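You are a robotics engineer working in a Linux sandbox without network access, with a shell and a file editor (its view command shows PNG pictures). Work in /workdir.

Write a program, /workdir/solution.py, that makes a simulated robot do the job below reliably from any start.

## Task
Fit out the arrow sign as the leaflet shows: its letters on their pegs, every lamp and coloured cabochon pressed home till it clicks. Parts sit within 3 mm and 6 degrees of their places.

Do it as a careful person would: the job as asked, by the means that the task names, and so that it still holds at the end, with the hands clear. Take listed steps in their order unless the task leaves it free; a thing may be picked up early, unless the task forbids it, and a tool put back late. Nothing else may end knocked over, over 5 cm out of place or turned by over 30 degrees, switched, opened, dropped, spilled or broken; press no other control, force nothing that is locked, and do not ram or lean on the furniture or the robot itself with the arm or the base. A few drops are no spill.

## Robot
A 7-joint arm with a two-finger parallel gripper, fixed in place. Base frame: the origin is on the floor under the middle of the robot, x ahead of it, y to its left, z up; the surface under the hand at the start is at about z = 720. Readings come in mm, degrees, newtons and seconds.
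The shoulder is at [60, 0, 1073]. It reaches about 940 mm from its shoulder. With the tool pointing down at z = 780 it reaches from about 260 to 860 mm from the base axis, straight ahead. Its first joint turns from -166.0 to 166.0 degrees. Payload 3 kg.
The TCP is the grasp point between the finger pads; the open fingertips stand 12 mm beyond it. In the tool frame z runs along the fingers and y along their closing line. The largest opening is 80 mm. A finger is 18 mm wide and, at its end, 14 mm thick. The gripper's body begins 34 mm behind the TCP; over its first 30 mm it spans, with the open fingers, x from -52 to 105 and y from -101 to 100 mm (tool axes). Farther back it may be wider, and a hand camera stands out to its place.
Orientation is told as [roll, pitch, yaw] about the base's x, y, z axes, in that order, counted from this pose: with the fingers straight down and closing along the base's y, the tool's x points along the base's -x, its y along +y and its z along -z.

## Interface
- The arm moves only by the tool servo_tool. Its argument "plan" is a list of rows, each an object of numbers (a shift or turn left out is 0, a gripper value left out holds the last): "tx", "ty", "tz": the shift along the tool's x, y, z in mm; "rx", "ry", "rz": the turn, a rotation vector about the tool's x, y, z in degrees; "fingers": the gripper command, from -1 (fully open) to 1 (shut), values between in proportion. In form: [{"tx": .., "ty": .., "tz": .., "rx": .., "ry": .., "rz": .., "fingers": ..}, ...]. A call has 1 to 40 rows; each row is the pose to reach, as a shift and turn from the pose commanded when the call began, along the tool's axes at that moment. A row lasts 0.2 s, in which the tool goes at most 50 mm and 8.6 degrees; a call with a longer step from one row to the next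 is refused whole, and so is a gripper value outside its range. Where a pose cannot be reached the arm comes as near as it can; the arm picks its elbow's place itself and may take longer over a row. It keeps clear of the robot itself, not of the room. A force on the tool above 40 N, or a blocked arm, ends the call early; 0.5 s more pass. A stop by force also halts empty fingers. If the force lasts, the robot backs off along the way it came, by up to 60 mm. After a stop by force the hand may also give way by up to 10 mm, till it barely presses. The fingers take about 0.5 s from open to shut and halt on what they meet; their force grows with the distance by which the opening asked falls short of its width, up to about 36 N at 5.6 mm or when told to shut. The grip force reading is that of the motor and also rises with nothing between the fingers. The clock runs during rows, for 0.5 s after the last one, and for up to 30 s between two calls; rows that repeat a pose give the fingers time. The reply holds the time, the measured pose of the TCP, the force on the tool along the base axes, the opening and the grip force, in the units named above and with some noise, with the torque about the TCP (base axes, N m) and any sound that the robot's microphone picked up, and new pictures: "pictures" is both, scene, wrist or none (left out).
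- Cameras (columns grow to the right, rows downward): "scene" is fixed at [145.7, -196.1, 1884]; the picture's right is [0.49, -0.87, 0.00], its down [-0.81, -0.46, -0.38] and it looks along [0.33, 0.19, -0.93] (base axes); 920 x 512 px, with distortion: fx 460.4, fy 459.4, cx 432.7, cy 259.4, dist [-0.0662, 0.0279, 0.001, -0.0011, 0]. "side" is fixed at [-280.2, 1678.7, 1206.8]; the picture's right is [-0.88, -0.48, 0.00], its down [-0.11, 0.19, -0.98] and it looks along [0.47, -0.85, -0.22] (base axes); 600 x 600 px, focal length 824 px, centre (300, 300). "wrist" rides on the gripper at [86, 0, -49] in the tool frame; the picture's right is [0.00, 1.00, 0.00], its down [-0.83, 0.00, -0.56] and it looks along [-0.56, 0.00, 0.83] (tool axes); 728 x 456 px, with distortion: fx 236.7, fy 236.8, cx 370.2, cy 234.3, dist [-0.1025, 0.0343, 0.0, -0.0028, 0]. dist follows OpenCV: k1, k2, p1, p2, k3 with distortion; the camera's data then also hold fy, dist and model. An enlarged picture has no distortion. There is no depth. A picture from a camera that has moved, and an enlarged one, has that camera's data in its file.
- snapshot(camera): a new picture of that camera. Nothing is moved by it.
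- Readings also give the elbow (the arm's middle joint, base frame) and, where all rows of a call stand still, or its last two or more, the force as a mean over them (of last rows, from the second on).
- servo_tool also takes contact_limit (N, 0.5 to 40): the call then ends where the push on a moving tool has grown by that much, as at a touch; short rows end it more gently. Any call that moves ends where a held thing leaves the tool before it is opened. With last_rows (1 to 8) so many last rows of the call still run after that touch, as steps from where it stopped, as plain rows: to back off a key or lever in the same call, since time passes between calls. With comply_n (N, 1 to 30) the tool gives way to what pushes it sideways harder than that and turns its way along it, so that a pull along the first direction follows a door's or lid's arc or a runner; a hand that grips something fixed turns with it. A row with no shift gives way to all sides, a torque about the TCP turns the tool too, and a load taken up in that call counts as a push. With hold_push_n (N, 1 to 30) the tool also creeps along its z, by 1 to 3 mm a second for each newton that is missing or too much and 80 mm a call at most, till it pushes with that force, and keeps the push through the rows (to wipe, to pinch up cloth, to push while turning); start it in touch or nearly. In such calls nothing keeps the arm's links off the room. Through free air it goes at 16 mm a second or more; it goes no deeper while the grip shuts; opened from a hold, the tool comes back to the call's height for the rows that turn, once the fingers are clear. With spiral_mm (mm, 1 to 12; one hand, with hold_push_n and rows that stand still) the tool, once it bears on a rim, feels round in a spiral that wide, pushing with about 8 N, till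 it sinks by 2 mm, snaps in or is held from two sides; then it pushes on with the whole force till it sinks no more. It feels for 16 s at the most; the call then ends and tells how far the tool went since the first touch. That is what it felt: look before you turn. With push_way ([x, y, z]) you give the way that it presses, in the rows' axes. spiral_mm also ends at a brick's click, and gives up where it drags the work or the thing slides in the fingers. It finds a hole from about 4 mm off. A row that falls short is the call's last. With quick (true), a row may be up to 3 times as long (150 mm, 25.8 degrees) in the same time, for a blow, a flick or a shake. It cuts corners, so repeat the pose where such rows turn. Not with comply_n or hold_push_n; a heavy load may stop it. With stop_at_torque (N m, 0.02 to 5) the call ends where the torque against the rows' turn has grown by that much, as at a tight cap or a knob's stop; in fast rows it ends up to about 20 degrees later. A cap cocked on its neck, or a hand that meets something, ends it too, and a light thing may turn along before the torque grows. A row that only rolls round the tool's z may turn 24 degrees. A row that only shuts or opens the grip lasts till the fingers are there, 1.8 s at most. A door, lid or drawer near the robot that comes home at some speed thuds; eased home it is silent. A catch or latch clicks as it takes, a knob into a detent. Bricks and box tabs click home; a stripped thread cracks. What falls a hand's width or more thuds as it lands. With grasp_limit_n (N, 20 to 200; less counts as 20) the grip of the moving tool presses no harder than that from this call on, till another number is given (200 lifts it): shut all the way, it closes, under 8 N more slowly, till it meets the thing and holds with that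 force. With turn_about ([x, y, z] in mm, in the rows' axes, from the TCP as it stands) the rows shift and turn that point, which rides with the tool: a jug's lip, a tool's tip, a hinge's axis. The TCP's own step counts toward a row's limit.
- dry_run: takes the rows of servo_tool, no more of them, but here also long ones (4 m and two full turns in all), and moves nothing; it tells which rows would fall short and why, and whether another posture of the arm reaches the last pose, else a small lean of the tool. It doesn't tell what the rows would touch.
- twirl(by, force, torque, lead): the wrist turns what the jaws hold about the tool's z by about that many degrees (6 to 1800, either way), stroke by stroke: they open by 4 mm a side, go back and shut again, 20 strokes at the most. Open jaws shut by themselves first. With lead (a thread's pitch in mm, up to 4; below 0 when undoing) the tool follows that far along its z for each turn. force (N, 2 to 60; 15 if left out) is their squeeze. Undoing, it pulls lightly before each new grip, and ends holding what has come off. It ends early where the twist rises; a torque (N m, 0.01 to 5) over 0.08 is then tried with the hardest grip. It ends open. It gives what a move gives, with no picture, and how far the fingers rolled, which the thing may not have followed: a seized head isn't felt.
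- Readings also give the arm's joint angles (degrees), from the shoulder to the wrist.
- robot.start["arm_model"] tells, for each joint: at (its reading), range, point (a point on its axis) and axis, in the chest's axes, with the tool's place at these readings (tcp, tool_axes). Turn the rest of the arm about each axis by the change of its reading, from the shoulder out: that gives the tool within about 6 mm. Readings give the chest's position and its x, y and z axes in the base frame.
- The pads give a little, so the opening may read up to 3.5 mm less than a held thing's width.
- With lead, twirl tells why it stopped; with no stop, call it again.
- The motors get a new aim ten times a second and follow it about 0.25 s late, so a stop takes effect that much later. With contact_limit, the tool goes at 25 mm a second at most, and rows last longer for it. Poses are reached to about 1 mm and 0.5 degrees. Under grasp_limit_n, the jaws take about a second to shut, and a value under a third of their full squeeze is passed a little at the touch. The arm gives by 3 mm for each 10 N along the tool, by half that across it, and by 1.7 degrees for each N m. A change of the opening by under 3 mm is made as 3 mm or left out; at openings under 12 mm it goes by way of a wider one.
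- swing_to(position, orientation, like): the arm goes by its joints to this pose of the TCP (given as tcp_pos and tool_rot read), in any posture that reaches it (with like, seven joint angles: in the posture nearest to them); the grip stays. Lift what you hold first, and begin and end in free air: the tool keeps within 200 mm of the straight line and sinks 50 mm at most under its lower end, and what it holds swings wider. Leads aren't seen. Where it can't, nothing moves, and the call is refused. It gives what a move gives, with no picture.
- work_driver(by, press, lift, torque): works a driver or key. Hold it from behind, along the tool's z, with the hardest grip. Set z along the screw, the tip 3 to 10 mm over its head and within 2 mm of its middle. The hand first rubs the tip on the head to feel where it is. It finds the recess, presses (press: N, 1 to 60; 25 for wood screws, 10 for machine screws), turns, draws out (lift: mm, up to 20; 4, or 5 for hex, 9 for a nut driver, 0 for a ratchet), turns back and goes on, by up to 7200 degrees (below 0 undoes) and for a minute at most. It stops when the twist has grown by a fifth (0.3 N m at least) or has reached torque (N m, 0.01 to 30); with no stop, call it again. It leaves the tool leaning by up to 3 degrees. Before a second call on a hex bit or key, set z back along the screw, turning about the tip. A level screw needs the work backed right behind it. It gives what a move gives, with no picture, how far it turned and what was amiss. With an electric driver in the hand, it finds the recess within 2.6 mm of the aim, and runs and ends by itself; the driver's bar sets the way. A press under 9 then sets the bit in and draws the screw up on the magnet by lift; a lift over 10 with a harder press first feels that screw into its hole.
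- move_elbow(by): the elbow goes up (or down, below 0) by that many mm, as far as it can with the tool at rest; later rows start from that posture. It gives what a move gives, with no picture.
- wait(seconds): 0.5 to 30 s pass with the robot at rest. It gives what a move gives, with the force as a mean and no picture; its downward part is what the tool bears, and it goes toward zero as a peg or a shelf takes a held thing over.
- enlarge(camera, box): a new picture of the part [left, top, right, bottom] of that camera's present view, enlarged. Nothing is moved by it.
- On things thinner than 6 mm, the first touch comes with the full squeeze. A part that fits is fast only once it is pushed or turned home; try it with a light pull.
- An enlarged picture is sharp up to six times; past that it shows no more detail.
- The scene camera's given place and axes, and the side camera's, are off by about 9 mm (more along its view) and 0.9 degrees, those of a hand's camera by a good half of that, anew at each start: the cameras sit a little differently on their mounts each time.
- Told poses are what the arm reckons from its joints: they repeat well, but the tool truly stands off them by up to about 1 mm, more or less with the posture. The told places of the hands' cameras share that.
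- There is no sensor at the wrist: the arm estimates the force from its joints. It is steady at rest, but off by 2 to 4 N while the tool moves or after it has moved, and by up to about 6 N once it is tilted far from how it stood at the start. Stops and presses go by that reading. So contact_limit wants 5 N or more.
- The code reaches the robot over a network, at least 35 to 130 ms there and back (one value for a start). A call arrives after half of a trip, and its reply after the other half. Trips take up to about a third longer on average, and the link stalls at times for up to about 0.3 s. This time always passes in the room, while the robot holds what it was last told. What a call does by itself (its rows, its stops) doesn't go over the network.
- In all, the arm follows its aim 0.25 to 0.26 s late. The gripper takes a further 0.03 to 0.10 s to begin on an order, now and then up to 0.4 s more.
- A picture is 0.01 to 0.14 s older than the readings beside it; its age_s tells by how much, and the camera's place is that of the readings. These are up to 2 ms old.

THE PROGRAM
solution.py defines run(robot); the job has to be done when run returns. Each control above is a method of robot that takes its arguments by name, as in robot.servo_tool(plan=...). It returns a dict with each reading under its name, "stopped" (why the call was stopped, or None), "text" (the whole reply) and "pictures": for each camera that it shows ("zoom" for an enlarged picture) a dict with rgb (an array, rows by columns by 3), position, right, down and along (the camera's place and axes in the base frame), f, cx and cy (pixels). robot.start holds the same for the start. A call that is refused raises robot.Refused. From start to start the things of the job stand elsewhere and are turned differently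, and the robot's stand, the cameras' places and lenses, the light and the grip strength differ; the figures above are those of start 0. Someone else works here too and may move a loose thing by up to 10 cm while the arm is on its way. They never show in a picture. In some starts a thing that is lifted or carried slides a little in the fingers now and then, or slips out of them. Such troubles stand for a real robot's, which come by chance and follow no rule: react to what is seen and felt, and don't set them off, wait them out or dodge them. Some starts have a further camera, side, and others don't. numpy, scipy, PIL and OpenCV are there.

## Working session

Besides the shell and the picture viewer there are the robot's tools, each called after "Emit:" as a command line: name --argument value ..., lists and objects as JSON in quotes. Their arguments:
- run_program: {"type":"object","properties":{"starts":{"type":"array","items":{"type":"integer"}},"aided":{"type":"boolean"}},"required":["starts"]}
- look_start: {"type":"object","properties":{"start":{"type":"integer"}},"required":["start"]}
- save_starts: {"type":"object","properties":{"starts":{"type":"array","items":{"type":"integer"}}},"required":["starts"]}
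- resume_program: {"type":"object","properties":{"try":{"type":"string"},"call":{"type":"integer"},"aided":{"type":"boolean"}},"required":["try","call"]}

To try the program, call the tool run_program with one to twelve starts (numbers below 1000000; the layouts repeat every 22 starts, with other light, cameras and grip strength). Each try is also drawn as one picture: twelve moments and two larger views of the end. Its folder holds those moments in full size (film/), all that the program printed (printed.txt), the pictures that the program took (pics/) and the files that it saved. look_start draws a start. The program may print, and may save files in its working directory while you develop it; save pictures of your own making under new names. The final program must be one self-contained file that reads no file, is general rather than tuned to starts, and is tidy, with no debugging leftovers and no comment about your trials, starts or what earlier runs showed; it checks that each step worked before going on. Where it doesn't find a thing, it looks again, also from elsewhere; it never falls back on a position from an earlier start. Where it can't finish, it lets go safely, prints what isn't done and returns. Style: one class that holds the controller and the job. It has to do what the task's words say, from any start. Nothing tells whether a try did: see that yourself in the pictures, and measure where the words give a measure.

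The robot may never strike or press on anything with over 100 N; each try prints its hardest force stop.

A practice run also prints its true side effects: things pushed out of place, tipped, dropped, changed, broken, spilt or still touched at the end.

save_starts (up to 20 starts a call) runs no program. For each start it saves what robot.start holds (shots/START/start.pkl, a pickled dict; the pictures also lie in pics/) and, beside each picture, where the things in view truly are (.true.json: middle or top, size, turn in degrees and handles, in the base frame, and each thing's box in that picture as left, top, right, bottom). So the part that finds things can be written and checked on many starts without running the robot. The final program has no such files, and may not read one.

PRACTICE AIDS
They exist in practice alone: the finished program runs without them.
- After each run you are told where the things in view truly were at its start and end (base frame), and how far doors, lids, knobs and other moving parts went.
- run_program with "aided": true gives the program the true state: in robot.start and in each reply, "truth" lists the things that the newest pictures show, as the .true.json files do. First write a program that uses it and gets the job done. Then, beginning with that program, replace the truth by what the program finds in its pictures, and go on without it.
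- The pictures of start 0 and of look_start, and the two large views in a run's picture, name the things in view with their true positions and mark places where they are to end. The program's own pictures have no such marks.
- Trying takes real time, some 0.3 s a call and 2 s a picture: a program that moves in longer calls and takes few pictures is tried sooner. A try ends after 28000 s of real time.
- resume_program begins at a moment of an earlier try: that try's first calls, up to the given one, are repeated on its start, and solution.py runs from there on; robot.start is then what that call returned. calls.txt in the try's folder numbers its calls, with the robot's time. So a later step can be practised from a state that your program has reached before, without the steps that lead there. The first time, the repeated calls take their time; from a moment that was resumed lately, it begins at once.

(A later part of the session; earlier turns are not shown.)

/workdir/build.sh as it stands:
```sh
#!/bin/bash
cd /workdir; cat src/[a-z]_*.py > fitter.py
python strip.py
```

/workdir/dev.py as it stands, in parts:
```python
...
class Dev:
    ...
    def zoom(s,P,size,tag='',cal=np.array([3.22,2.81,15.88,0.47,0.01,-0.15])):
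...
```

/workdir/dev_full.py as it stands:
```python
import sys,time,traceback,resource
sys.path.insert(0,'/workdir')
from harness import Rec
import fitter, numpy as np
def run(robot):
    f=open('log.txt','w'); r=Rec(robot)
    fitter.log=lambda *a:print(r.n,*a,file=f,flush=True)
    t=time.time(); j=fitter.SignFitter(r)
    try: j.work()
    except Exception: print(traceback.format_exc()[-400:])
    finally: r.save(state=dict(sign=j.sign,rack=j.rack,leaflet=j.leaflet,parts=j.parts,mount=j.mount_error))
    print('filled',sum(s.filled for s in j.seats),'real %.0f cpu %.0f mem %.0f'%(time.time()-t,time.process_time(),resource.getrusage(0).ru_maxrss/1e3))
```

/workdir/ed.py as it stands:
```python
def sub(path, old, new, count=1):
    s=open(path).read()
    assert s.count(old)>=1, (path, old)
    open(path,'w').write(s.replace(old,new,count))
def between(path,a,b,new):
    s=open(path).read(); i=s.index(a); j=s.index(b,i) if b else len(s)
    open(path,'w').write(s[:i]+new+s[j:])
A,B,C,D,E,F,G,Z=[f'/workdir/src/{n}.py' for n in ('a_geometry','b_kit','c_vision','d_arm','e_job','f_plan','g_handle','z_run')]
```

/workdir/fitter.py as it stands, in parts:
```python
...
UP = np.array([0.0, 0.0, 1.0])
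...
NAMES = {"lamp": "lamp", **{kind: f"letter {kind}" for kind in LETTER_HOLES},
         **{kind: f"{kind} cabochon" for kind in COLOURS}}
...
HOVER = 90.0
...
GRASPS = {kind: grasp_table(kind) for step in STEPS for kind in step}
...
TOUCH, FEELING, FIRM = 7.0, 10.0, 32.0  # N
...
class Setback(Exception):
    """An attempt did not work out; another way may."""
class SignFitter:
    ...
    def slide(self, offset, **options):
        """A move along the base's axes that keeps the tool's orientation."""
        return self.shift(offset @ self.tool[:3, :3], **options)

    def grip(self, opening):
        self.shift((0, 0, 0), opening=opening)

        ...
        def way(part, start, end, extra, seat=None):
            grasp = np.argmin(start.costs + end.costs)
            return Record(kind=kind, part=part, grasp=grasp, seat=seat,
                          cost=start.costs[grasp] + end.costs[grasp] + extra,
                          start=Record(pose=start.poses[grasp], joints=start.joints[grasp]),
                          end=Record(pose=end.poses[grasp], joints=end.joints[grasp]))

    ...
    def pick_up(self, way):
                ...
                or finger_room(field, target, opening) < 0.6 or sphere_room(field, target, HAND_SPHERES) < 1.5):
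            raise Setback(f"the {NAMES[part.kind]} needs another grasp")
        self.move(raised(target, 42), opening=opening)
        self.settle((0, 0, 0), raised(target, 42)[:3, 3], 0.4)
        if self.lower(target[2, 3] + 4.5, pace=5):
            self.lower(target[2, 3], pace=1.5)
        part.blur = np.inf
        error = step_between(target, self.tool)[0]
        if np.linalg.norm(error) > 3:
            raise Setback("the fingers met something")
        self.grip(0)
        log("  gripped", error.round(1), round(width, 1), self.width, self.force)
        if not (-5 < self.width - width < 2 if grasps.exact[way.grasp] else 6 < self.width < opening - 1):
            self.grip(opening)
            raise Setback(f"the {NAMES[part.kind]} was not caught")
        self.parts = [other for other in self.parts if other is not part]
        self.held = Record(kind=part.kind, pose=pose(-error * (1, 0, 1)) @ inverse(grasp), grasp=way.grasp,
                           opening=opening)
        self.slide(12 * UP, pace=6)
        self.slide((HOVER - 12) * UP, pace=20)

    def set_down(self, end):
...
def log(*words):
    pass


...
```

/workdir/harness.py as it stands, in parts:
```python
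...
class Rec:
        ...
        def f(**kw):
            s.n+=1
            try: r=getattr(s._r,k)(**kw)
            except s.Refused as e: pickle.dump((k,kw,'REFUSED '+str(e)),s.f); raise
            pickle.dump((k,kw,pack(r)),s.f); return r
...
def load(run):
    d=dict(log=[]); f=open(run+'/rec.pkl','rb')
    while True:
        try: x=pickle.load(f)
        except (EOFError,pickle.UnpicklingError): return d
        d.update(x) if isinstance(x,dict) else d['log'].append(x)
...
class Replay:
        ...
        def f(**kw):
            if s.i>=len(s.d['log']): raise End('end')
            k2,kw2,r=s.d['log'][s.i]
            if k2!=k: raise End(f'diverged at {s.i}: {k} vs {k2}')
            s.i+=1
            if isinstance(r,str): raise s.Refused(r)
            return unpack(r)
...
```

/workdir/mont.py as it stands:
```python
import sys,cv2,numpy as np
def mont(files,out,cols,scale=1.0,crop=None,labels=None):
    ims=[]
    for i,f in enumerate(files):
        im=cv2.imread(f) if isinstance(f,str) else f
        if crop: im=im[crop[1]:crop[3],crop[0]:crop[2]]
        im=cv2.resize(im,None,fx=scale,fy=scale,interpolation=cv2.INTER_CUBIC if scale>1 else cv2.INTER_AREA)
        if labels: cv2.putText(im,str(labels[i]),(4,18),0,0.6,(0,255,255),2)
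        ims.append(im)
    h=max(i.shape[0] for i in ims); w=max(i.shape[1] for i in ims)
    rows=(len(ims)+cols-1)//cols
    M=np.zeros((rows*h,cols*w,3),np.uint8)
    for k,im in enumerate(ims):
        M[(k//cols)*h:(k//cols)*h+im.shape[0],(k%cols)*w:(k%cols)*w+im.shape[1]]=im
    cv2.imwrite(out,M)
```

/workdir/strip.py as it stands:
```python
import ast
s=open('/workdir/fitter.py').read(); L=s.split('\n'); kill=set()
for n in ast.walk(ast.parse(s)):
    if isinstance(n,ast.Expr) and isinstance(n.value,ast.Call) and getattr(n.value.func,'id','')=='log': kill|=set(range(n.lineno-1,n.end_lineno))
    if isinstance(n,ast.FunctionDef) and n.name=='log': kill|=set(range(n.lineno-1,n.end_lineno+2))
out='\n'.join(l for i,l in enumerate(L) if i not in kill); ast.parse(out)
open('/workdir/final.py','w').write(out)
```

```bash
cd /workdir && python - <<'E'
from ed import *
sub(G,'''        if np.linalg.norm(error) > 3:
            raise Setback("the fingers met something")
        self.grip(0)
''','''        if np.linalg.norm(error) > 3:
            self.grip(self.width + 4)
            raise Setback("the fingers met something")
        unloaded = self.tool
        self.grip(0)
''')
sub(G,'''            self.grip(opening)
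            raise Setback(f"the {NAMES[part.kind]} was not caught")''','''            self.grip(max(opening, self.width + 4))
            raise Setback(f"the {NAMES[part.kind]} was not caught")''')
sub(G,'''        self.slide(12 * UP, pace=6)
        self.slide((HOVER - 12) * UP, pace=20)
''','''        self.lift((self.tool - unloaded)[:3, 3] * (1, 1, 0))

    def lift(self, pushed_aside):
        """Takes a gripped part up; if it has turned against a neighbour and pushes the hand aside, that gives way."""
        if np.linalg.norm(pushed_aside) > 2.5:
            log("  giving way", pushed_aside.round(1))
            self.slide(1.2 * pushed_aside, pace=2, contact_limit=FEELING)
        self.slide(12 * UP, pace=6)
        self.slide((HOVER - 12) * UP, pace=20)
''')
E
./build.sh; awk 'length>120{print FILENAME": "FNR": "$0}' final.py; python - <<'E'
import time; t=time.time()
import fitter as F, fitter_v2
print(time.time()-t,{k:(len(g.tools),g.exact.sum()) for k,g in F.GRASPS.items()})
E
python - <<'E'
# how far does the hand move sideways on gripping, over all recorded runs
import glob,numpy as np
from harness import load
out=[]
for r in sorted(glob.glob('runs/027_*')+glob.glob('runs/025_*')):
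    d=load(r)['log']; prev=None
    for i,(k,kw,rep) in enumerate(d):
        if isinstance(rep,str) or 'tcp_pos' not in rep: continue
        if k=='servo_tool' and len(kw['plan'])==1 and kw['plan'][0].get('fingers')==1 and prev is not None:
            out.append((np.linalg.norm(np.subtract(rep['tcp_pos'],prev)[:2]),r[-3:],i+1,rep['width'],rep['force']))
        prev=rep['tcp_pos']
out.sort(reverse=True); print(len(out)); [print(o) for o in out[:10]]
E
```

```text
1.6961538791656494 {'L': (912, np.int64(200)), 'O': (772, np.int64(160)), 'T': (1116, np.int64(160)), 'lamp': (1499, np.int64(80)), 'red': (1344, np.int64(432)), 'yellow': (1344, np.int64(432)), 'green': (1344, np.int64(432))}
459
(np.float64(6.488451279003336), '120', 426, 20.9, [-8.8, 7.7, 1.2])
(np.float64(2.630589287593172), '108', 664, 49.0, [1.2, 4.8, -0.1])
(np.float64(1.4560219778560755), '103', 191, 10.4, [1.3, 3.3, -2.8])
(np.float64(1.118033988749895), '102', 793, 0.0, [1.6, 0.2, -1.6])
(np.float64(1.0630145812734233), '103', 61, 15.1, [0.7, -0.9, -1.1])
(np.float64(0.8944271909999413), '109', 700, 0.0, [1.2, -1.9, 0.4])
(np.float64(0.8944271909999159), '107', 817, 0.0, [-0.2, -0.9, 2.1])
(np.float64(0.8944271909999032), '108', 539, 0.0, [1.3, 3.1, -0.4])
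(np.float64(0.8246211251235955), '103', 210, 19.7, [-1.5, 0.0, -1.0])
(np.float64(0.7810249675906392), '111', 770, 42.5, [2.9, 0.3, 1.0])
```

```bash
cd /workdir && cp dev_full.py solution.py
```

```text
(no output)
```

Emit:
run_program --starts '[133,142,122,123,124,125,126,127,128,129,130,131]'

```text
start 133: the program ran to its end; ended at 1069 s after 721 calls; force stops 0; side effects: none; picture: runs/029_start133/film.png
truly, at the start (base frame, mm): angled letter middle [434.0, 361.0, 726.0], turned -113.0 degrees; round letter middle [576.0, 472.0, 726.0], turned -166.0 degrees; crossed letter middle [477.0, 466.0, 726.0], turned 70.0 degrees; round letter middle [663.0, 113.0, 726.0], turned 99.0 degrees; plug-in lamp middle [315.0, 381.0, 730.0], turned -124.0 degrees; plug-in lamp middle [715.0, 378.0, 730.0], turned 40.0 degrees; plug-in lamp middle [293.0, 56.0, 730.0], turned -180.0 degrees; plug-in lamp middle [605.0, 25.0, 730.0], turned 142.0 degrees; plug-in lamp middle [354.0, 167.0, 730.0], turned 104.0 degrees; plug-in lamp middle [582.0, -45.0, 730.0], turned -159.0 degrees; plug-in lamp middle [282.0, 190.0, 730.0], turned -128.0 degrees; plug-in lamp middle [701.0, -97.0, 730.0], turned 3.0 degrees; cabochon middle [675.0, -513.0, 744.0], turned 87.0 degrees; cabochon middle [637.0, -214.0, 744.0], turned -135.0 degrees; cabochon middle [494.0, -325.0, 744.0], turned 144.0 degrees; cabochon middle [567.0, -471.0, 744.0], turned -105.0 degrees
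truly, at the end (base frame, mm): angled letter middle [455.0, 116.0, 756.0], turned -90.0 degrees; round letter middle [456.0, -83.0, 756.0], turned 90.0 degrees; crossed letter middle [456.0, -17.0, 756.0], turned -90.0 degrees; round letter middle [455.0, 49.0, 756.0], turned 90.0 degrees; plug-in lamp middle [525.0, 16.0, 772.0], turned -29.0 degrees; plug-in lamp middle [525.0, 105.0, 772.0], turned -6.0 degrees; plug-in lamp middle [455.0, -232.0, 772.0], turned -19.0 degrees; plug-in lamp middle [525.0, -73.0, 772.0], turned -21.0 degrees; plug-in lamp middle [385.0, -73.0, 772.0], turned -86.0 degrees; plug-in lamp middle [385.0, 105.0, 772.0], turned 85.0 degrees; plug-in lamp middle [455.0, -158.0, 772.0], turned -45.0 degrees; plug-in lamp middle [385.0, 16.0, 772.0], turned -5.0 degrees; cabochon middle [455.0, -232.0, 774.0], turned -108.0 degrees; cabochon middle [525.0, 16.0, 774.0], turned 117.0 degrees; cabochon middle [385.0, 105.0, 774.0], turned -142.0 degrees; cabochon middle [525.0, -73.0, 774.0], turned 12.0 degrees
Setback: the letter T was not caught.
The sign is fitted out.
filled 20 real 1543 cpu 128 mem 398

start 142: the program ran to its end; ended at 1154 s after 772 calls; force stops 0; side effects: none; picture: runs/029_start142/film.png
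truly, at the start (base frame, mm): angled letter middle [21.0, 724.0, 726.0], turned 88.0 degrees; round letter middle [190.0, 441.0, 726.0], turned -15.0 degrees; crossed letter middle [72.0, 625.0, 726.0], turned -49.0 degrees; round letter middle [212.0, 800.0, 726.0], turned -96.0 degrees; plug-in lamp middle [318.0, 634.0, 730.0], turned -177.0 degrees; plug-in lamp middle [288.0, 329.0, 730.0], turned -135.0 degrees; plug-in lamp middle [212.0, 545.0, 730.0], turned -16.0 degrees; plug-in lamp middle [445.0, 634.0, 730.0], turned 163.0 degrees; plug-in lamp middle [272.0, 585.0, 730.0], turned -177.0 degrees; plug-in lamp middle [161.0, 755.0, 730.0], turned 34.0 degrees; plug-in lamp middle [407.0, 765.0, 730.0], turned 159.0 degrees; plug-in lamp middle [124.0, 497.0, 730.0], turned -129.0 degrees; cabochon middle [672.0, 382.0, 744.0], turned 155.0 degrees; cabochon middle [758.0, 278.0, 744.0], turned 157.0 degrees; cabochon middle [690.0, 166.0, 744.0], turned 136.0 degrees; cabochon middle [883.0, 228.0, 744.0], turned -58.0 degrees
truly, at the end (base frame, mm): angled letter middle [311.0, 545.0, 756.0], turned -45.0 degrees; round letter middle [357.0, 497.0, 756.0], turned 134.0 degrees; crossed letter middle [404.0, 452.0, 756.0], turned -45.0 degrees; round letter middle [451.0, 405.0, 756.0], turned -45.0 degrees; plug-in lamp middle [556.0, 299.0, 772.0], turned -37.0 degrees; plug-in lamp middle [269.0, 488.0, 772.0], turned 105.0 degrees; plug-in lamp middle [395.0, 362.0, 772.0], turned -42.0 degrees; plug-in lamp middle [431.0, 524.0, 772.0], turned -13.0 degrees; plug-in lamp middle [332.0, 425.0, 772.0], turned -102.0 degrees; plug-in lamp middle [494.0, 461.0, 772.0], turned 3.0 degrees; plug-in lamp middle [504.0, 351.0, 772.0], turned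 -12.0 degrees; plug-in lamp middle [368.0, 587.0, 772.0], turned 6.0 degrees; cabochon middle [395.0, 362.0, 774.0], turned 108.0 degrees; cabochon middle [431.0, 524.0, 774.0], turned -160.0 degrees; cabochon middle [494.0, 461.0, 774.0], turned -165.0 degrees; cabochon middle [269.0, 488.0, 774.0], turned -177.0 degrees
Setback: the letter T was not caught.
Setback: the lamp needs another grasp.
The sign is fitted out.
filled 20 real 1641 cpu 131 mem 382

start 122: the program ran to its end; ended at 1508 s after 905 calls; force stops 0; side effects: none; picture: runs/029_start122/film.png
truly, at the start (base frame, mm): angled letter middle [720.0, 478.0, 726.0], turned 86.0 degrees; round letter middle [556.0, 553.0, 726.0], turned 63.0 degrees; crossed letter middle [821.0, 426.0, 726.0], turned 84.0 degrees; round letter middle [525.0, 460.0, 726.0], turned -90.0 degrees; plug-in lamp middle [739.0, 327.0, 730.0], turned 26.0 degrees; plug-in lamp middle [606.0, 455.0, 730.0], turned 106.0 degrees; plug-in lamp middle [699.0, 59.0, 730.0], turned 5.0 degrees; plug-in lamp middle [409.0, 479.0, 730.0], turned -157.0 degrees; plug-in lamp middle [730.0, 555.0, 730.0], turned 141.0 degrees; plug-in lamp middle [654.0, 527.0, 730.0], turned 150.0 degrees; plug-in lamp middle [786.0, 233.0, 730.0], turned -11.0 degrees; plug-in lamp middle [694.0, 217.0, 730.0], turned 152.0 degrees; cabochon middle [672.0, -185.0, 744.0], turned 123.0 degrees; cabochon middle [708.0, -108.0, 744.0], turned -175.0 degrees; cabochon middle [519.0, -312.0, 744.0], turned 87.0 degrees; cabochon middle [679.0, -430.0, 744.0], turned -30.0 degrees
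truly, at the end (base frame, mm): angled letter middle [555.0, 215.0, 756.0], turned -90.0 degrees; round letter middle [556.0, 149.0, 756.0], turned -91.0 degrees; crossed letter middle [555.0, 83.0, 756.0], turned -90.0 degrees; round letter middle [556.0, 17.0, 756.0], turned 90.0 degrees; plug-in lamp middle [625.0, 116.0, 772.0], turned 11.0 degrees; plug-in lamp middle [625.0, 205.0, 772.0], turned -5.0 degrees; plug-in lamp middle [485.0, 27.0, 772.0], turned -122.0 degrees; plug-in lamp middle [625.0, 27.0, 772.0], turned -7.0 degrees; plug-in lamp middle [485.0, 205.0, 772.0], turned 79.0 degrees; plug-in lamp middle [555.0, -58.0, 772.0], turned -43.0 degrees; plug-in lamp middle [555.0, -132.0, 772.0], turned -71.0 degrees; plug-in lamp middle [485.0, 116.0, 772.0], turned -174.0 degrees; cabochon middle [555.0, -132.0, 774.0], turned -42.0 degrees; cabochon middle [625.0, 116.0, 774.0], turned 84.0 degrees; cabochon middle [485.0, 205.0, 774.0], turned -152.0 degrees; cabochon middle [625.0, 27.0, 774.0], turned -91.0 degrees
Setback: the letter L is not where it was.
Setback: no letter T is within reach.
Setback: the letter L is not where it was.
Setback: no lamp is within reach.
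Setback: no lamp is within reach.
The sign is fitted out.
filled 20 real 2091 cpu 236 mem 384

start 123: the program ran to its end; ended at 1177 s after 739 calls; force stops 0; side effects: none; picture: runs/029_start123/film.png
truly, at the start (base frame, mm): angled letter middle [439.0, 684.0, 726.0], turned 60.0 degrees; round letter middle [49.0, 571.0, 726.0], turned -136.0 degrees; crossed letter middle [598.0, 451.0, 726.0], turned 32.0 degrees; round letter middle [277.0, 717.0, 726.0], turned -57.0 degrees; plug-in lamp middle [107.0, 500.0, 730.0], turned -163.0 degrees; plug-in lamp middle [230.0, 627.0, 730.0], turned 100.0 degrees; plug-in lamp middle [185.0, 496.0, 730.0], turned 140.0 degrees; plug-in lamp middle [530.0, 530.0, 730.0], turned -122.0 degrees; plug-in lamp middle [391.0, 206.0, 730.0], turned 49.0 degrees; plug-in lamp middle [176.0, 366.0, 730.0], turned 122.0 degrees; plug-in lamp middle [343.0, 779.0, 730.0], turned -163.0 degrees; plug-in lamp middle [217.0, 564.0, 730.0], turned 4.0 degrees; cabochon middle [571.0, 61.0, 744.0], turned -92.0 degrees; cabochon middle [708.0, 327.0, 744.0], turned 1.0 degrees; cabochon middle [774.0, 180.0, 744.0], turned 14.0 degrees; cabochon middle [848.0, 130.0, 744.0], turned -90.0 degrees
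truly, at the end (base frame, mm): angled letter middle [382.0, 403.0, 756.0], turned -46.0 degrees; round letter middle [522.0, 262.0, 756.0], turned 135.0 degrees; crossed letter middle [475.0, 310.0, 756.0], turned -45.0 degrees; round letter middle [428.0, 356.0, 756.0], turned 135.0 degrees; plug-in lamp middle [564.0, 319.0, 772.0], turned -6.0 degrees; plug-in lamp middle [439.0, 445.0, 772.0], turned -7.0 degrees; plug-in lamp middle [402.0, 283.0, 772.0], turned -52.0 degrees; plug-in lamp middle [465.0, 221.0, 772.0], turned -44.0 degrees; plug-in lamp middle [627.0, 158.0, 772.0], turned 31.0 degrees; plug-in lamp middle [575.0, 210.0, 772.0], turned 13.0 degrees; plug-in lamp middle [339.0, 346.0, 772.0], turned 106.0 degrees; plug-in lamp middle [501.0, 382.0, 772.0], turned 35.0 degrees; cabochon middle [465.0, 221.0, 774.0], turned -142.0 degrees; cabochon middle [501.0, 382.0, 774.0], turned 41.0 degrees; cabochon middle [564.0, 319.0, 774.0], turned 1.0 degrees; cabochon middle [339.0, 346.0, 774.0], turned 179.0 degrees
Setback: the lamp left the fingers.
The sign is fitted out.
filled 20 real 1643 cpu 122 mem 383

start 124: the program ran to its end; ended at 1116 s after 723 calls; force stops 0; side effects: none; picture: runs/029_start124/film.png
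truly, at the start (base frame, mm): angled letter middle [833.0, 280.0, 726.0], turned -172.0 degrees; round letter middle [329.0, 292.0, 726.0], turned 178.0 degrees; crossed letter middle [719.0, 432.0, 726.0], turned -77.0 degrees; round letter middle [454.0, 489.0, 726.0], turned 129.0 degrees; plug-in lamp middle [476.0, 358.0, 730.0], turned 61.0 degrees; plug-in lamp middle [568.0, 418.0, 730.0], turned 60.0 degrees; plug-in lamp middle [331.0, 167.0, 730.0], turned 174.0 degrees; plug-in lamp middle [641.0, 456.0, 730.0], turned -16.0 degrees; plug-in lamp middle [691.0, 115.0, 730.0], turned 176.0 degrees; plug-in lamp middle [338.0, 83.0, 730.0], turned -148.0 degrees; plug-in lamp middle [482.0, 225.0, 730.0], turned 109.0 degrees; plug-in lamp middle [346.0, 212.0, 730.0], turned 142.0 degrees; cabochon middle [634.0, -305.0, 744.0], turned -180.0 degrees; cabochon middle [714.0, -95.0, 744.0], turned 72.0 degrees; cabochon middle [536.0, -407.0, 744.0], turned 64.0 degrees; cabochon middle [628.0, -391.0, 744.0], turned -28.0 degrees
truly, at the end (base frame, mm): angled letter middle [505.0, 165.0, 756.0], turned -90.0 degrees; round letter middle [505.0, -33.0, 756.0], turned 90.0 degrees; crossed letter middle [505.0, 33.0, 756.0], turned -90.0 degrees; round letter middle [505.0, 100.0, 756.0], turned 90.0 degrees; plug-in lamp middle [505.0, -182.0, 772.0], turned -52.0 degrees; plug-in lamp middle [575.0, 155.0, 772.0], turned 73.0 degrees; plug-in lamp middle [435.0, 155.0, 772.0], turned 80.0 degrees; plug-in lamp middle [575.0, 66.0, 772.0], turned -8.0 degrees; plug-in lamp middle [575.0, -23.0, 772.0], turned -3.0 degrees; plug-in lamp middle [435.0, 66.0, 772.0], turned -108.0 degrees; plug-in lamp middle [435.0, -23.0, 772.0], turned -76.0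 degrees; plug-in lamp middle [505.0, -108.0, 772.0], turned -44.0 degrees; cabochon middle [575.0, 155.0, 774.0], turned 14.0 degrees; cabochon middle [575.0, 66.0, 774.0], turned 133.0 degrees; cabochon middle [435.0, 155.0, 774.0], turned 124.0 degrees; cabochon middle [575.0, -23.0, 774.0], turned -13.0 degrees
The sign is fitted out.
filled 20 real 1538 cpu 129 mem 381

start 125: the program ran to its end; ended at 1061 s after 707 calls; force stops 0; side effects: none; picture: runs/029_start125/film.png
truly, at the start (base frame, mm): angled letter middle [380.0, 709.0, 726.0], turned -66.0 degrees; round letter middle [121.0, 471.0, 726.0], turned -179.0 degrees; crossed letter middle [497.0, 681.0, 726.0], turned 54.0 degrees; round letter middle [214.0, 553.0, 726.0], turned -36.0 degrees; plug-in lamp middle [272.0, 627.0, 730.0], turned 162.0 degrees; plug-in lamp middle [35.0, 589.0, 730.0], turned 144.0 degrees; plug-in lamp middle [224.0, 665.0, 730.0], turned 144.0 degrees; plug-in lamp middle [254.0, 345.0, 730.0], turned 133.0 degrees; plug-in lamp middle [138.0, 667.0, 730.0], turned 125.0 degrees; plug-in lamp middle [459.0, 772.0, 730.0], turned 100.0 degrees; plug-in lamp middle [327.0, 280.0, 730.0], turned -82.0 degrees; plug-in lamp middle [578.0, 489.0, 730.0], turned -3.0 degrees; cabochon middle [610.0, 35.0, 744.0], turned -122.0 degrees; cabochon middle [823.0, 162.0, 744.0], turned 152.0 degrees; cabochon middle [493.0, 64.0, 744.0], turned -36.0 degrees; cabochon middle [940.0, 102.0, 744.0], turned -129.0 degrees
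truly, at the end (base frame, mm): angled letter middle [382.0, 403.0, 756.0], turned -45.0 degrees; round letter middle [428.0, 356.0, 756.0], turned 135.0 degrees; crossed letter middle [475.0, 310.0, 756.0], turned -45.0 degrees; round letter middle [521.0, 263.0, 756.0], turned 135.0 degrees; plug-in lamp middle [575.0, 210.0, 772.0], turned 8.0 degrees; plug-in lamp middle [564.0, 319.0, 772.0], turned -4.0 degrees; plug-in lamp middle [501.0, 382.0, 772.0], turned 21.0 degrees; plug-in lamp middle [339.0, 346.0, 772.0], turned 148.0 degrees; plug-in lamp middle [439.0, 445.0, 772.0], turned 9.0 degrees; plug-in lamp middle [465.0, 221.0, 772.0], turned -40.0 degrees; plug-in lamp middle [627.0, 158.0, 772.0], turned -10.0 degrees; plug-in lamp middle [402.0, 283.0, 772.0], turned -33.0 degrees; cabochon middle [627.0, 158.0, 774.0], turned -169.0 degrees; cabochon middle [402.0, 283.0, 774.0], turned 167.0 degrees; cabochon middle [564.0, 319.0, 774.0], turned -45.0 degrees; cabochon middle [339.0, 346.0, 774.0], turned 5.0 degrees
Setback: the letter L was not caught.
The sign is fitted out.
filled 20 real 1543 cpu 114 mem 398

start 126: the program ran to its end; ended at 1075 s after 701 calls; force stops 0; side effects: none; picture: runs/029_start126/film.png
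truly, at the start (base frame, mm): angled letter middle [758.0, 402.0, 726.0], turned 149.0 degrees; round letter middle [468.0, 409.0, 726.0], turned -87.0 degrees; crossed letter middle [636.0, 300.0, 726.0], turned -5.0 degrees; round letter middle [413.0, 315.0, 726.0], turned 127.0 degrees; plug-in lamp middle [336.0, 130.0, 730.0], turned -171.0 degrees; plug-in lamp middle [335.0, 1.0, 730.0], turned -142.0 degrees; plug-in lamp middle [342.0, 176.0, 730.0], turned -134.0 degrees; plug-in lamp middle [779.0, 168.0, 730.0], turned 124.0 degrees; plug-in lamp middle [539.0, 314.0, 730.0], turned 126.0 degrees; plug-in lamp middle [872.0, 194.0, 730.0], turned -89.0 degrees; plug-in lamp middle [680.0, -79.0, 730.0], turned -68.0 degrees; plug-in lamp middle [716.0, 58.0, 730.0], turned 86.0 degrees; cabochon middle [765.0, -392.0, 744.0], turned 173.0 degrees; cabochon middle [686.0, -194.0, 744.0], turned -48.0 degrees; cabochon middle [632.0, -509.0, 744.0], turned -163.0 degrees; cabochon middle [359.0, -578.0, 744.0], turned -111.0 degrees
truly, at the end (base frame, mm): angled letter middle [505.0, 65.0, 756.0], turned -90.0 degrees; round letter middle [505.0, -1.0, 756.0], turned -90.0 degrees; crossed letter middle [505.0, -67.0, 756.0], turned -90.0 degrees; round letter middle [506.0, -133.0, 756.0], turned 90.0 degrees; plug-in lamp middle [435.0, 55.0, 772.0], turned 101.0 degrees; plug-in lamp middle [435.0, -123.0, 772.0], turned -68.0 degrees; plug-in lamp middle [575.0, -34.0, 772.0], turned -56.0 degrees; plug-in lamp middle [435.0, -34.0, 772.0], turned -139.0 degrees; plug-in lamp middle [575.0, 55.0, 772.0], turned 46.0 degrees; plug-in lamp middle [505.0, -282.0, 772.0], turned -63.0 degrees; plug-in lamp middle [505.0, -208.0, 772.0], turned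 -50.0 degrees; plug-in lamp middle [575.0, -123.0, 772.0], turned 13.0 degrees; cabochon middle [505.0, -282.0, 774.0], turned -68.0 degrees; cabochon middle [505.0, -208.0, 774.0], turned -140.0 degrees; cabochon middle [575.0, -123.0, 774.0], turned -43.0 degrees; cabochon middle [435.0, 55.0, 774.0], turned -7.0 degrees
The sign is fitted out.
filled 20 real 1489 cpu 108 mem 380

start 127: the program ran to its end; ended at 955 s after 638 calls; force stops 0; side effects: none; picture: runs/029_start127/film.png
truly, at the start (base frame, mm): angled letter middle [723.0, 117.0, 726.0], turned 101.0 degrees; round letter middle [306.0, -159.0, 726.0], turned -120.0 degrees; crossed letter middle [709.0, -19.0, 726.0], turned -122.0 degrees; round letter middle [485.0, 239.0, 726.0], turned 72.0 degrees; plug-in lamp middle [524.0, 140.0, 730.0], turned 119.0 degrees; plug-in lamp middle [612.0, 253.0, 730.0], turned 64.0 degrees; plug-in lamp middle [296.0, 48.0, 730.0], turned 171.0 degrees; plug-in lamp middle [615.0, -218.0, 730.0], turned 149.0 degrees; plug-in lamp middle [402.0, -27.0, 730.0], turned 46.0 degrees; plug-in lamp middle [624.0, -16.0, 730.0], turned -159.0 degrees; plug-in lamp middle [375.0, 129.0, 730.0], turned 83.0 degrees; plug-in lamp middle [682.0, -226.0, 730.0], turned -134.0 degrees; cabochon middle [458.0, -657.0, 744.0], turned 72.0 degrees; cabochon middle [644.0, -573.0, 744.0], turned -101.0 degrees; cabochon middle [491.0, -765.0, 744.0], turned -12.0 degrees; cabochon middle [498.0, -526.0, 744.0], turned -81.0 degrees
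truly, at the end (base frame, mm): angled letter middle [455.0, -85.0, 756.0], turned -90.0 degrees; round letter middle [455.0, -283.0, 756.0], turned 91.0 degrees; crossed letter middle [455.0, -217.0, 756.0], turned -90.0 degrees; round letter middle [456.0, -151.0, 756.0], turned 90.0 degrees; plug-in lamp middle [525.0, -95.0, 772.0], turned -38.0 degrees; plug-in lamp middle [525.0, -184.0, 772.0], turned -24.0 degrees; plug-in lamp middle [385.0, -184.0, 772.0], turned -126.0 degrees; plug-in lamp middle [525.0, -273.0, 772.0], turned -56.0 degrees; plug-in lamp middle [455.0, -432.0, 772.0], turned -95.0 degrees; plug-in lamp middle [455.0, -358.0, 772.0], turned -32.0 degrees; plug-in lamp middle [385.0, -95.0, 772.0], turned 84.0 degrees; plug-in lamp middle [385.0, -273.0, 772.0], turned -143.0 degrees; cabochon middle [455.0, -432.0, 774.0], turned -94.0 degrees; cabochon middle [385.0, -184.0, 774.0], turned 79.0 degrees; cabochon middle [385.0, -95.0, 774.0], turned -119.0 degrees; cabochon middle [525.0, -273.0, 774.0], turned -142.0 degrees
Setback: the letter O left the fingers.
The sign is fitted out.
filled 20 real 1431 cpu 106 mem 397

start 128: the program ran to its end; ended at 1049 s after 699 calls; force stops 0; side effects: none; picture: runs/029_start128/film.png
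truly, at the start (base frame, mm): angled letter middle [275.0, 819.0, 726.0], turned -145.0 degrees; round letter middle [31.0, 464.0, 726.0], turned -47.0 degrees; crossed letter middle [402.0, 641.0, 726.0], turned 159.0 degrees; round letter middle [171.0, 624.0, 726.0], turned -67.0 degrees; plug-in lamp middle [159.0, 323.0, 730.0], turned -73.0 degrees; plug-in lamp middle [541.0, 419.0, 730.0], turned 109.0 degrees; plug-in lamp middle [118.0, 538.0, 730.0], turned -179.0 degrees; plug-in lamp middle [372.0, 555.0, 730.0], turned -170.0 degrees; plug-in lamp middle [258.0, 699.0, 730.0], turned -141.0 degrees; plug-in lamp middle [483.0, 697.0, 730.0], turned 109.0 degrees; plug-in lamp middle [440.0, 557.0, 730.0], turned -179.0 degrees; plug-in lamp middle [508.0, 479.0, 730.0], turned -124.0 degrees; cabochon middle [640.0, 86.0, 744.0], turned -164.0 degrees; cabochon middle [701.0, 163.0, 744.0], turned 85.0 degrees; cabochon middle [825.0, -22.0, 744.0], turned 128.0 degrees; cabochon middle [825.0, 155.0, 744.0], turned 20.0 degrees
truly, at the end (base frame, mm): angled letter middle [312.0, 403.0, 756.0], turned -45.0 degrees; round letter middle [452.0, 263.0, 756.0], turned 135.0 degrees; crossed letter middle [405.0, 310.0, 756.0], turned -45.0 degrees; round letter middle [358.0, 356.0, 756.0], turned 135.0 degrees; plug-in lamp middle [269.0, 346.0, 772.0], turned 144.0 degrees; plug-in lamp middle [494.0, 320.0, 772.0], turned -41.0 degrees; plug-in lamp middle [368.0, 445.0, 772.0], turned 64.0 degrees; plug-in lamp middle [504.0, 210.0, 772.0], turned 3.0 degrees; plug-in lamp middle [431.0, 382.0, 772.0], turned 39.0 degrees; plug-in lamp middle [395.0, 221.0, 772.0], turned -26.0 degrees; plug-in lamp middle [332.0, 283.0, 772.0], turned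 -117.0 degrees; plug-in lamp middle [557.0, 158.0, 772.0], turned -9.0 degrees; cabochon middle [368.0, 445.0, 774.0], turned -179.0 degrees; cabochon middle [504.0, 210.0, 774.0], turned 40.0 degrees; cabochon middle [494.0, 320.0, 774.0], turned 113.0 degrees; cabochon middle [269.0, 346.0, 774.0], turned -83.0 degrees
The sign is fitted out.
filled 20 real 1491 cpu 107 mem 387

start 129: the program ran to its end; ended at 1015 s after 689 calls; force stops 0; side effects: none; picture: runs/029_start129/film.png
truly, at the start (base frame, mm): angled letter middle [112.0, 529.0, 726.0], turned 141.0 degrees; round letter middle [134.0, 639.0, 726.0], turned 161.0 degrees; crossed letter middle [274.0, 659.0, 726.0], turned 167.0 degrees; round letter middle [549.0, 627.0, 726.0], turned -31.0 degrees; plug-in lamp middle [371.0, 175.0, 730.0], turned -179.0 degrees; plug-in lamp middle [456.0, 704.0, 730.0], turned 43.0 degrees; plug-in lamp middle [253.0, 310.0, 730.0], turned -85.0 degrees; plug-in lamp middle [34.0, 492.0, 730.0], turned -119.0 degrees; plug-in lamp middle [590.0, 454.0, 730.0], turned -129.0 degrees; plug-in lamp middle [196.0, 506.0, 730.0], turned -79.0 degrees; plug-in lamp middle [553.0, 487.0, 730.0], turned -118.0 degrees; plug-in lamp middle [370.0, 734.0, 730.0], turned -159.0 degrees; cabochon middle [786.0, -139.0, 744.0], turned 29.0 degrees; cabochon middle [679.0, 403.0, 744.0], turned 6.0 degrees; cabochon middle [738.0, 237.0, 744.0], turned -8.0 degrees; cabochon middle [723.0, 80.0, 744.0], turned 66.0 degrees
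truly, at the end (base frame, mm): angled letter middle [381.0, 403.0, 756.0], turned -45.0 degrees; round letter middle [428.0, 356.0, 756.0], turned 135.0 degrees; crossed letter middle [475.0, 309.0, 756.0], turned -46.0 degrees; round letter middle [522.0, 262.0, 756.0], turned 135.0 degrees; plug-in lamp middle [402.0, 284.0, 772.0], turned -50.0 degrees; plug-in lamp middle [465.0, 221.0, 772.0], turned -21.0 degrees; plug-in lamp middle [575.0, 210.0, 772.0], turned -21.0 degrees; plug-in lamp middle [501.0, 383.0, 772.0], turned 26.0 degrees; plug-in lamp middle [339.0, 346.0, 772.0], turned 131.0 degrees; plug-in lamp middle [564.0, 320.0, 772.0], turned 3.0 degrees; plug-in lamp middle [627.0, 158.0, 772.0], turned -6.0 degrees; plug-in lamp middle [438.0, 445.0, 772.0], turned 26.0 degrees; cabochon middle [438.0, 445.0, 774.0], turned -91.0 degrees; cabochon middle [575.0, 210.0, 774.0], turned -39.0 degrees; cabochon middle [564.0, 320.0, 774.0], turned 97.0 degrees; cabochon middle [339.0, 346.0, 774.0], turned 53.0 degrees
The sign is fitted out.
filled 20 real 1425 cpu 115 mem 381

start 130: the program ran to its end; ended at 1045 s after 712 calls; force stops 0; side effects: none; picture: runs/029_start130/film.png
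truly, at the start (base frame, mm): angled letter middle [643.0, 355.0, 726.0], turned -142.0 degrees; round letter middle [458.0, 359.0, 726.0], turned 71.0 degrees; crossed letter middle [835.0, 319.0, 726.0], turned 178.0 degrees; round letter middle [405.0, 22.0, 726.0], turned 176.0 degrees; plug-in lamp middle [703.0, 444.0, 730.0], turned 173.0 degrees; plug-in lamp middle [723.0, 291.0, 730.0], turned 54.0 degrees; plug-in lamp middle [562.0, 180.0, 730.0], turned 112.0 degrees; plug-in lamp middle [471.0, 441.0, 730.0], turned 34.0 degrees; plug-in lamp middle [709.0, 20.0, 730.0], turned 153.0 degrees; plug-in lamp middle [395.0, 194.0, 730.0], turned -151.0 degrees; plug-in lamp middle [757.0, 100.0, 730.0], turned 88.0 degrees; plug-in lamp middle [842.0, 200.0, 730.0], turned 127.0 degrees; cabochon middle [440.0, -525.0, 744.0], turned -7.0 degrees; cabochon middle [636.0, -293.0, 744.0], turned 87.0 degrees; cabochon middle [706.0, -255.0, 744.0], turned -146.0 degrees; cabochon middle [747.0, -113.0, 744.0], turned -158.0 degrees
truly, at the end (base frame, mm): angled letter middle [555.0, 115.0, 756.0], turned -90.0 degrees; round letter middle [555.0, 49.0, 756.0], turned -90.0 degrees; crossed letter middle [555.0, -18.0, 756.0], turned -90.0 degrees; round letter middle [555.0, -83.0, 756.0], turned 90.0 degrees; plug-in lamp middle [485.0, 16.0, 772.0], turned 174.0 degrees; plug-in lamp middle [625.0, 105.0, 772.0], turned 57.0 degrees; plug-in lamp middle [555.0, -232.0, 772.0], turned -67.0 degrees; plug-in lamp middle [625.0, 16.0, 772.0], turned -15.0 degrees; plug-in lamp middle [485.0, 105.0, 772.0], turned 67.0 degrees; plug-in lamp middle [625.0, -73.0, 772.0], turned -61.0 degrees; plug-in lamp middle [555.0, -158.0, 772.0], turned -24.0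 degrees; plug-in lamp middle [485.0, -73.0, 772.0], turned -84.0 degrees; cabochon middle [485.0, -73.0, 774.0], turned 41.0 degrees; cabochon middle [625.0, 16.0, 774.0], turned 111.0 degrees; cabochon middle [485.0, 105.0, 774.0], turned -30.0 degrees; cabochon middle [625.0, -73.0, 774.0], turned -144.0 degrees
Setback: the letter L was not caught.
Setback: the yellow cabochon is not where it was.
The sign is fitted out.
filled 20 real 1506 cpu 117 mem 384

start 131: the program ran to its end; ended at 1238 s after 778 calls; force stops 0; side effects: none; picture: runs/029_start131/film.png
truly, at the start (base frame, mm): angled letter middle [495.0, 336.0, 726.0], turned -89.0 degrees; round letter middle [254.0, 385.0, 726.0], turned 89.0 degrees; crossed letter middle [622.0, 392.0, 726.0], turned 172.0 degrees; round letter middle [396.0, 401.0, 726.0], turned -152.0 degrees; plug-in lamp middle [336.0, 297.0, 730.0], turned 143.0 degrees; plug-in lamp middle [220.0, 60.0, 730.0], turned 149.0 degrees; plug-in lamp middle [522.0, -2.0, 730.0], turned 161.0 degrees; plug-in lamp middle [459.0, 130.0, 730.0], turned -45.0 degrees; plug-in lamp middle [715.0, 147.0, 730.0], turned 56.0 degrees; plug-in lamp middle [268.0, -141.0, 730.0], turned 157.0 degrees; plug-in lamp middle [590.0, 0.0, 730.0], turned 67.0 degrees; plug-in lamp middle [587.0, -89.0, 730.0], turned -167.0 degrees; cabochon middle [461.0, -625.0, 744.0], turned -129.0 degrees; cabochon middle [597.0, -329.0, 744.0], turned -131.0 degrees; cabochon middle [250.0, -342.0, 744.0], turned -47.0 degrees; cabochon middle [512.0, -376.0, 744.0], turned -56.0 degrees
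truly, at the end (base frame, mm): angled letter middle [405.0, 65.0, 756.0], turned -90.0 degrees; round letter middle [405.0, -133.0, 756.0], turned 90.0 degrees; crossed letter middle [405.0, -66.0, 756.0], turned -90.0 degrees; round letter middle [406.0, -1.0, 756.0], turned 89.0 degrees; plug-in lamp middle [475.0, 55.0, 772.0], turned 5.0 degrees; plug-in lamp middle [335.0, -123.0, 772.0], turned -50.0 degrees; plug-in lamp middle [335.0, 55.0, 772.0], turned 62.0 degrees; plug-in lamp middle [475.0, -123.0, 772.0], turned -34.0 degrees; plug-in lamp middle [335.0, -34.0, 772.0], turned -48.0 degrees; plug-in lamp middle [475.0, -34.0, 772.0], turned -19.0 degrees; plug-in lamp middle [405.0, -208.0, 772.0], turned -43.0 degrees; cabochon middle [475.0, 55.0, 774.0], turned -71.0 degrees; cabochon middle [475.0, -34.0, 774.0], turned -156.0 degrees; cabochon middle [335.0, 55.0, 774.0], turned 29.0 degrees; cabochon middle [475.0, -123.0, 774.0], turned -41.0 degrees; cabochon middle [335.0, -34.0, 774.0], turned 90.0 degrees
Setback: no yellow cabochon is within reach.
Setback: the yellow cabochon is not where it was.
The sign is fitted out.
filled 20 real 1699 cpu 145 mem 381
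```

```bash
cd /workdir && grep -v "  sign \|in hand\|  sits\|  seen\|lowered\|pushed\|gripped\|set down" runs/029_start122/log.txt | sed -n 1,62p | cut -c1-130; echo; grep -v "  sign \|in hand\|  sits\|  seen\|lowered\|pushed\|gripped\|set down" runs/029_start131/log.txt | tail -16 | cut -c1-130; grep -h "giving way" runs/029_*/log.txt
```

```text
4 leaflet 0.8460706486954871 [232. 263. -30.]
12 residual 0.35
12 calibrated [ -2.6  -1.  -14.4   0.4  -0.5  -0.2] [554.8 204.8 751.8] -90.5 5
12 leaflet 0.838061853382327 [229. 263. -30.]
48 L [-10.   0.] from [-448.  -84.] direct cost 0.0 doubt 0.0 [0, 0]
53   not seen 0.0 1.0
53 SETBACK the letter L is not where it was
61   inspected L 0.23 1.0 [-440.4  -93.5   -0.8] [-0.12 -0.    0.99]
67 forgotten L [474. 653. 722.]
67 O [56.  0.] from [-346.   -2.] direct cost 0.1 doubt 0.0 [0, 0]
89 T [122.   0.] from [-221.  264.] DETOUR cost 5.3 doubt 0.7 [30, 30]
110 forgotten T [575. 350. 722.]
117   inspected T 0.48 1.0 [-145.5   18.6  -15.6] [0.03 0.01 1.  ]
117 SETBACK no letter T is within reach
131 forgotten T [563. 343. 722.]
137   inspected T 0.53 1.0 [-145.    19.1  -15.1] [ 0.02 -0.03  1.  ]
143 forgotten T [570. 362. 722.]
149   inspected T 0.52 1.0 [-145.1   18.8  -14.9] [ 0.02 -0.03  1.  ]
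159 forgotten T [582. 361. 722.]
166   inspected T 0.53 1.0 [-145.2   18.8  -14.9] [ 0.02 -0.03  1.  ]
172 forgotten T [577. 350. 722.]
179   inspected T 0.58 1.0 [-145.1   18.9  -14.5] [ 0.02 -0.03  1.  ]
179 O [188.   0.] from [-253.  -31.] direct cost 0.1 doubt 0.0 [0, 0]
201 L [-10.   0.] from [-273.  163.] direct cost 0.2 doubt 0.0 [-10, -10]
203   not seen 0.4 1.0
203 SETBACK the letter L is not where it was
211   inspected L 0.5 1.0 [-272.6  162.8  -32.8] [ 0.01 -0.02  1.  ]
215 T [122.   0.] from [-145.   19.] direct cost 0.1 doubt 0.0 [-2, 0]
233 L [-10.   0.] from [-272.  163.] direct cost 0.2 doubt 0.0 [10, 10]
254 lamp [ 0. 70.] from [-253.   55.] direct cost 1.0 doubt 0.0 [35, -53]
283 lamp [89. 70.] from [-117.  186.] direct cost 1.0 doubt 0.0 [40, -48]
309 lamp [178.  70.] from [-277. -154.] direct cost 1.3 doubt 0.0 [40, -48]
329   felt [ 3.4 -0.1  0.8] False 19.6
339 lamp [263.   0.] from [-328.   97.] direct cost 1.3 doubt 0.0 [-30, 58]
360   felt [ 2.8 -1.8  2.4] False 19.6
368 lamp [  0. -70.] from [-356.  176.] direct cost 1.7 doubt 0.0 [-30, 58]
393 lamp [ 89. -70.] from [-21. 229.] DETOUR cost 5.9 doubt 0.0 [0, 0]
415 forgotten lamp [450. 375. 732.]
421   inspected lamp 0.48 1.0 [-168.3 -106.5   -4.9] [-0.86  0.49  0.14]
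421 lamp [ 89. -70.] from [-19. 140.] DETOUR cost 7.5 doubt 1.5 [10, 10]
442 forgotten lamp [450. 375. 732.]
448   inspected lamp 0.45 1.0 [-171.5 -105.3   -2.9] [-0.87  0.49  0.03]
448 lamp [178. -70.] from [137. 144.] DETOUR cost 9.1 doubt 3.5 [0, 0]
467 lamp [178. -70.] from [-293.  -85.] direct cost 1.9 doubt 0.0 [-30, 58]
485   felt [ 1.3 -2.6  1.3] False 19.6
493 SETBACK no lamp is within reach
516 forgotten lamp [496. 334. 732.]
522   inspected lamp 0.39 1.0 [-123.   -57.2   -1.5] [-0.96 -0.23 -0.13]
526 forgotten lamp [446. 383. 732.]
532   inspected lamp 0.45 1.0 [-169.9 -106.4   -4.3] [-0.86  0.5   0.12]
538   inspected lamp 0.19 1.0 [-182.3 -112.    -7.2] [-0.11  0.96  0.26]
544   inspected lamp 0.45 1.0 [-123.7  -56.    -3.7] [-0.95 -0.31  0.07]
551   inspected lamp 0.25 1.0 [  -3.5 -114.6  -21.2] [ 0.88 -0.03  0.47]
560   inspected lamp 0.23 1.0 [-148.7  -65.3   -2.3] [0.93 0.24 0.27]
566   inspected lamp 0.19 1.0 [341.3  -2.1  18.3] [-0.61  0.28 -0.74]
573   inspected lamp 0.13 1.0 [-378.4 -199.6    4.2] [-0.02 -1.    0.05]
573 SETBACK no lamp is within reach
585 forgotten lamp [435. 203. 732.]
593   inspected lamp 0.3 1.0 [  -5.8 -116.   -15.7] [ 0.99 -0.03  0.11]
596 rack 0.65625 [-140.4    4.8  -12. ]
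598 lamp [337.   0.] from [-169. -105.] direct cost 1.1 doubt 0.0 [55, -33]
615   felt [ 2.9 -1.3 -0.8] False 19.6

554 red [337.   0.] from [406. -31.] direct cost 0.5 doubt 0.0 [0, 0]
586 yellow [89. 70.] from [384. 192.] direct cost 0.7 doubt 0.0 [10, 10]
607   felt [0.4 0.3 0.4] False 42.2
614 yellow [263.   0.] from [513.  22.] direct cost 0.8 doubt 0.0 [-10, -10]
643 SETBACK no yellow cabochon is within reach
664 forgotten yellow [ 254. -605.  770.]
670   inspected yellow 0.7 1.0 [ 666.  -152.8    5.7] [-0.02 -0.02 -1.  ]
670 yellow [ 89. -70.] from [ 666. -153.] DETOUR cost 18.9 doubt 0.0 [-33, 55]
672   not seen 0.38 1.0
672 SETBACK the yellow cabochon is not where it was
680   inspected yellow 0.75 1.0 [ 664.8 -153.2  -29.3] [0.03 0.01 1.  ]
682 yellow [ 89. -70.] from [ 665. -153.] direct cost 3.8 doubt 0.0 [-13, -15]
694   refused [-62.  17.  11. 137. -70.  -1.  38.] [ -58.    4.   30.  156. -142.  -20.   70.]
714 green [178.  70.] from [430. 107.] direct cost 0.5 doubt 0.0 [0, 0]
738   felt [1.  0.8 0.1] False 42.4
744 green [  0. -70.] from [ 398. -155.] direct cost 3.4 doubt 0.0 [40, 40]
```

```bash
cd /workdir && grep -h "calibrated\|rack\|residual" runs/029_*/log.txt | paste - - - | cut -c1-170; cat harness.py | head -50; python - <<'E'
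from mont import *
import glob
fs=sorted(glob.glob('runs/029_start122/pics/*zoom.png'))
fs=[fs[i] for i in (1,2,3,6,7,8)]
mont(fs,'v/a.png',3,0.62,labels=[f.split('/')[-1][:3] for f in fs])
E
```

```text
12 residual 0.35	12 calibrated [ -2.6  -1.  -14.4   0.4  -0.5  -0.2] [554.8 204.8 751.8] -90.5 5	596 rack 0.65625 [-140.4    4.8  -12. ]
14 residual 0.14	14 calibrated [ -0.4  -1.1 -13.4  -0.   -0.3   0.2] [389.5 395.1 750.5] -45.1 4	16 rack 1.0 [-139.8    3.9  -12. ]
12 residual 0.16	12 calibrated [-4.1  0.8 -2.2  0.3 -0.4  0.3] [505.4 155.8 750.4] -90.0 5	14 rack 1.0 [-140.2    4.7  -12. ]
14 residual 0.16	14 calibrated [ 6.6 -4.6  6.1  0.   0.1  0.3] [388.4 396.8 749.8] -44.9 5	18 rack 1.0 [-140.5    5.6  -12. ]
12 residual 0.16	12 calibrated [-4.4 -3.5 -0.5  0.2 -0.2  0.4] [506.2  54.5 751. ] -90.0 5	14 rack 1.0 [-140.1    4.9  -12. ]
14 residual 0.14	14 calibrated [-0.6  0.6 -7.9  0.2 -0.5  0.1] [455.6 -94.8 750.6] -90.0 5	16 rack 1.0 [-139.3    5.   -12. ]
12 residual 0.16	12 calibrated [-5.8  3.7  3.1  0.   0.2  0.4] [318.9 395.7 750.9] -45.1 5	12 rack 1.0 [-139.6    5.6  -12. ]
12 residual 0.16	12 calibrated [ 4.9  2.5 -1.4  0.2 -0.4 -0.3] [388.9 396.6 750.2] -45.2 5	14 rack 1.0 [-140.     4.1  -12. ]
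12 residual 0.12	12 calibrated [ 4.6  2.7 -6.2  0.2  0.6  0.1] [555.4 105.7 750.9] -89.9 5	14 rack 1.0 [-139.5    6.9  -12. ]
12 residual 0.13	12 calibrated [ 2.5 -2.7  4.1 -0.6 -0.1 -0. ] [404.1  55.5 751.1] -90.0 5	12 rack 1.0 [-139.2    5.6  -12. ]
14 residual 0.12	14 calibrated [-2.   0.8 -2.   0.1  0.1 -0.2] [455.3 106.  750.5] -90.1 5	16 rack 1.0 [-139.4    5.2  -12. ]
12 residual 0.18	12 calibrated [ 1.9 -0.4 -4.7  0.1  0.4 -0.3] [318.3 538.4 751. ] -45.4 5	14 rack 1.0 [-139.4    2.6  -12. ]
import pickle,time,traceback,sys,cv2,numpy as np
def pack(r):
    if isinstance(r,str): return r
    r=dict(r); r['pictures']={k:dict(p,rgb=cv2.imencode('.png',p['rgb'])[1]) for k,p in (r.get('pictures') or {}).items()}; return r
class Rec:
    """records all replies for offline replay, as a stream"""
    def __init__(s,robot):
        s._r=robot; s.start=robot.start; s.Refused=robot.Refused; s.n=0; s.f=open('rec.pkl','wb'); s.save(start=pack(s.start))
    def __getattr__(s,k):
        def f(**kw):
            s.n+=1
            try: r=getattr(s._r,k)(**kw)
            except s.Refused as e: pickle.dump((k,kw,'REFUSED '+str(e)),s.f); raise
            pickle.dump((k,kw,pack(r)),s.f); return r
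        return f
    def save(s,**extra): pickle.dump(extra,s.f); s.f.flush()
def load(run):
    d=dict(log=[]); f=open(run+'/rec.pkl','rb')
    while True:
        try: x=pickle.load(f)
        except (EOFError,pickle.UnpicklingError): return d
        d.update(x) if isinstance(x,dict) else d['log'].append(x)
def unpack(r):
    if isinstance(r,str): return r
    r=dict(r); r['pictures']={k:dict(p,rgb=cv2.imdecode(p['rgb'],1)) for k,p in r['pictures'].items()}; return r
class End(BaseException): pass
class Replay:
    class Refused(Exception): pass
    def __init__(s,run):
        s.d=load(run); s.start=unpack(s.d['start']); s.i=0
    def __getattr__(s,k):
        def f(**kw):
            if s.i>=len(s.d['log']): raise End('end')
            k2,kw2,r=s.d['log'][s.i]
            if k2!=k: raise End(f'diverged at {s.i}: {k} vs {k2}')
            s.i+=1
            if isinstance(r,str): raise s.Refused(r)
            return unpack(r)
        return f
```

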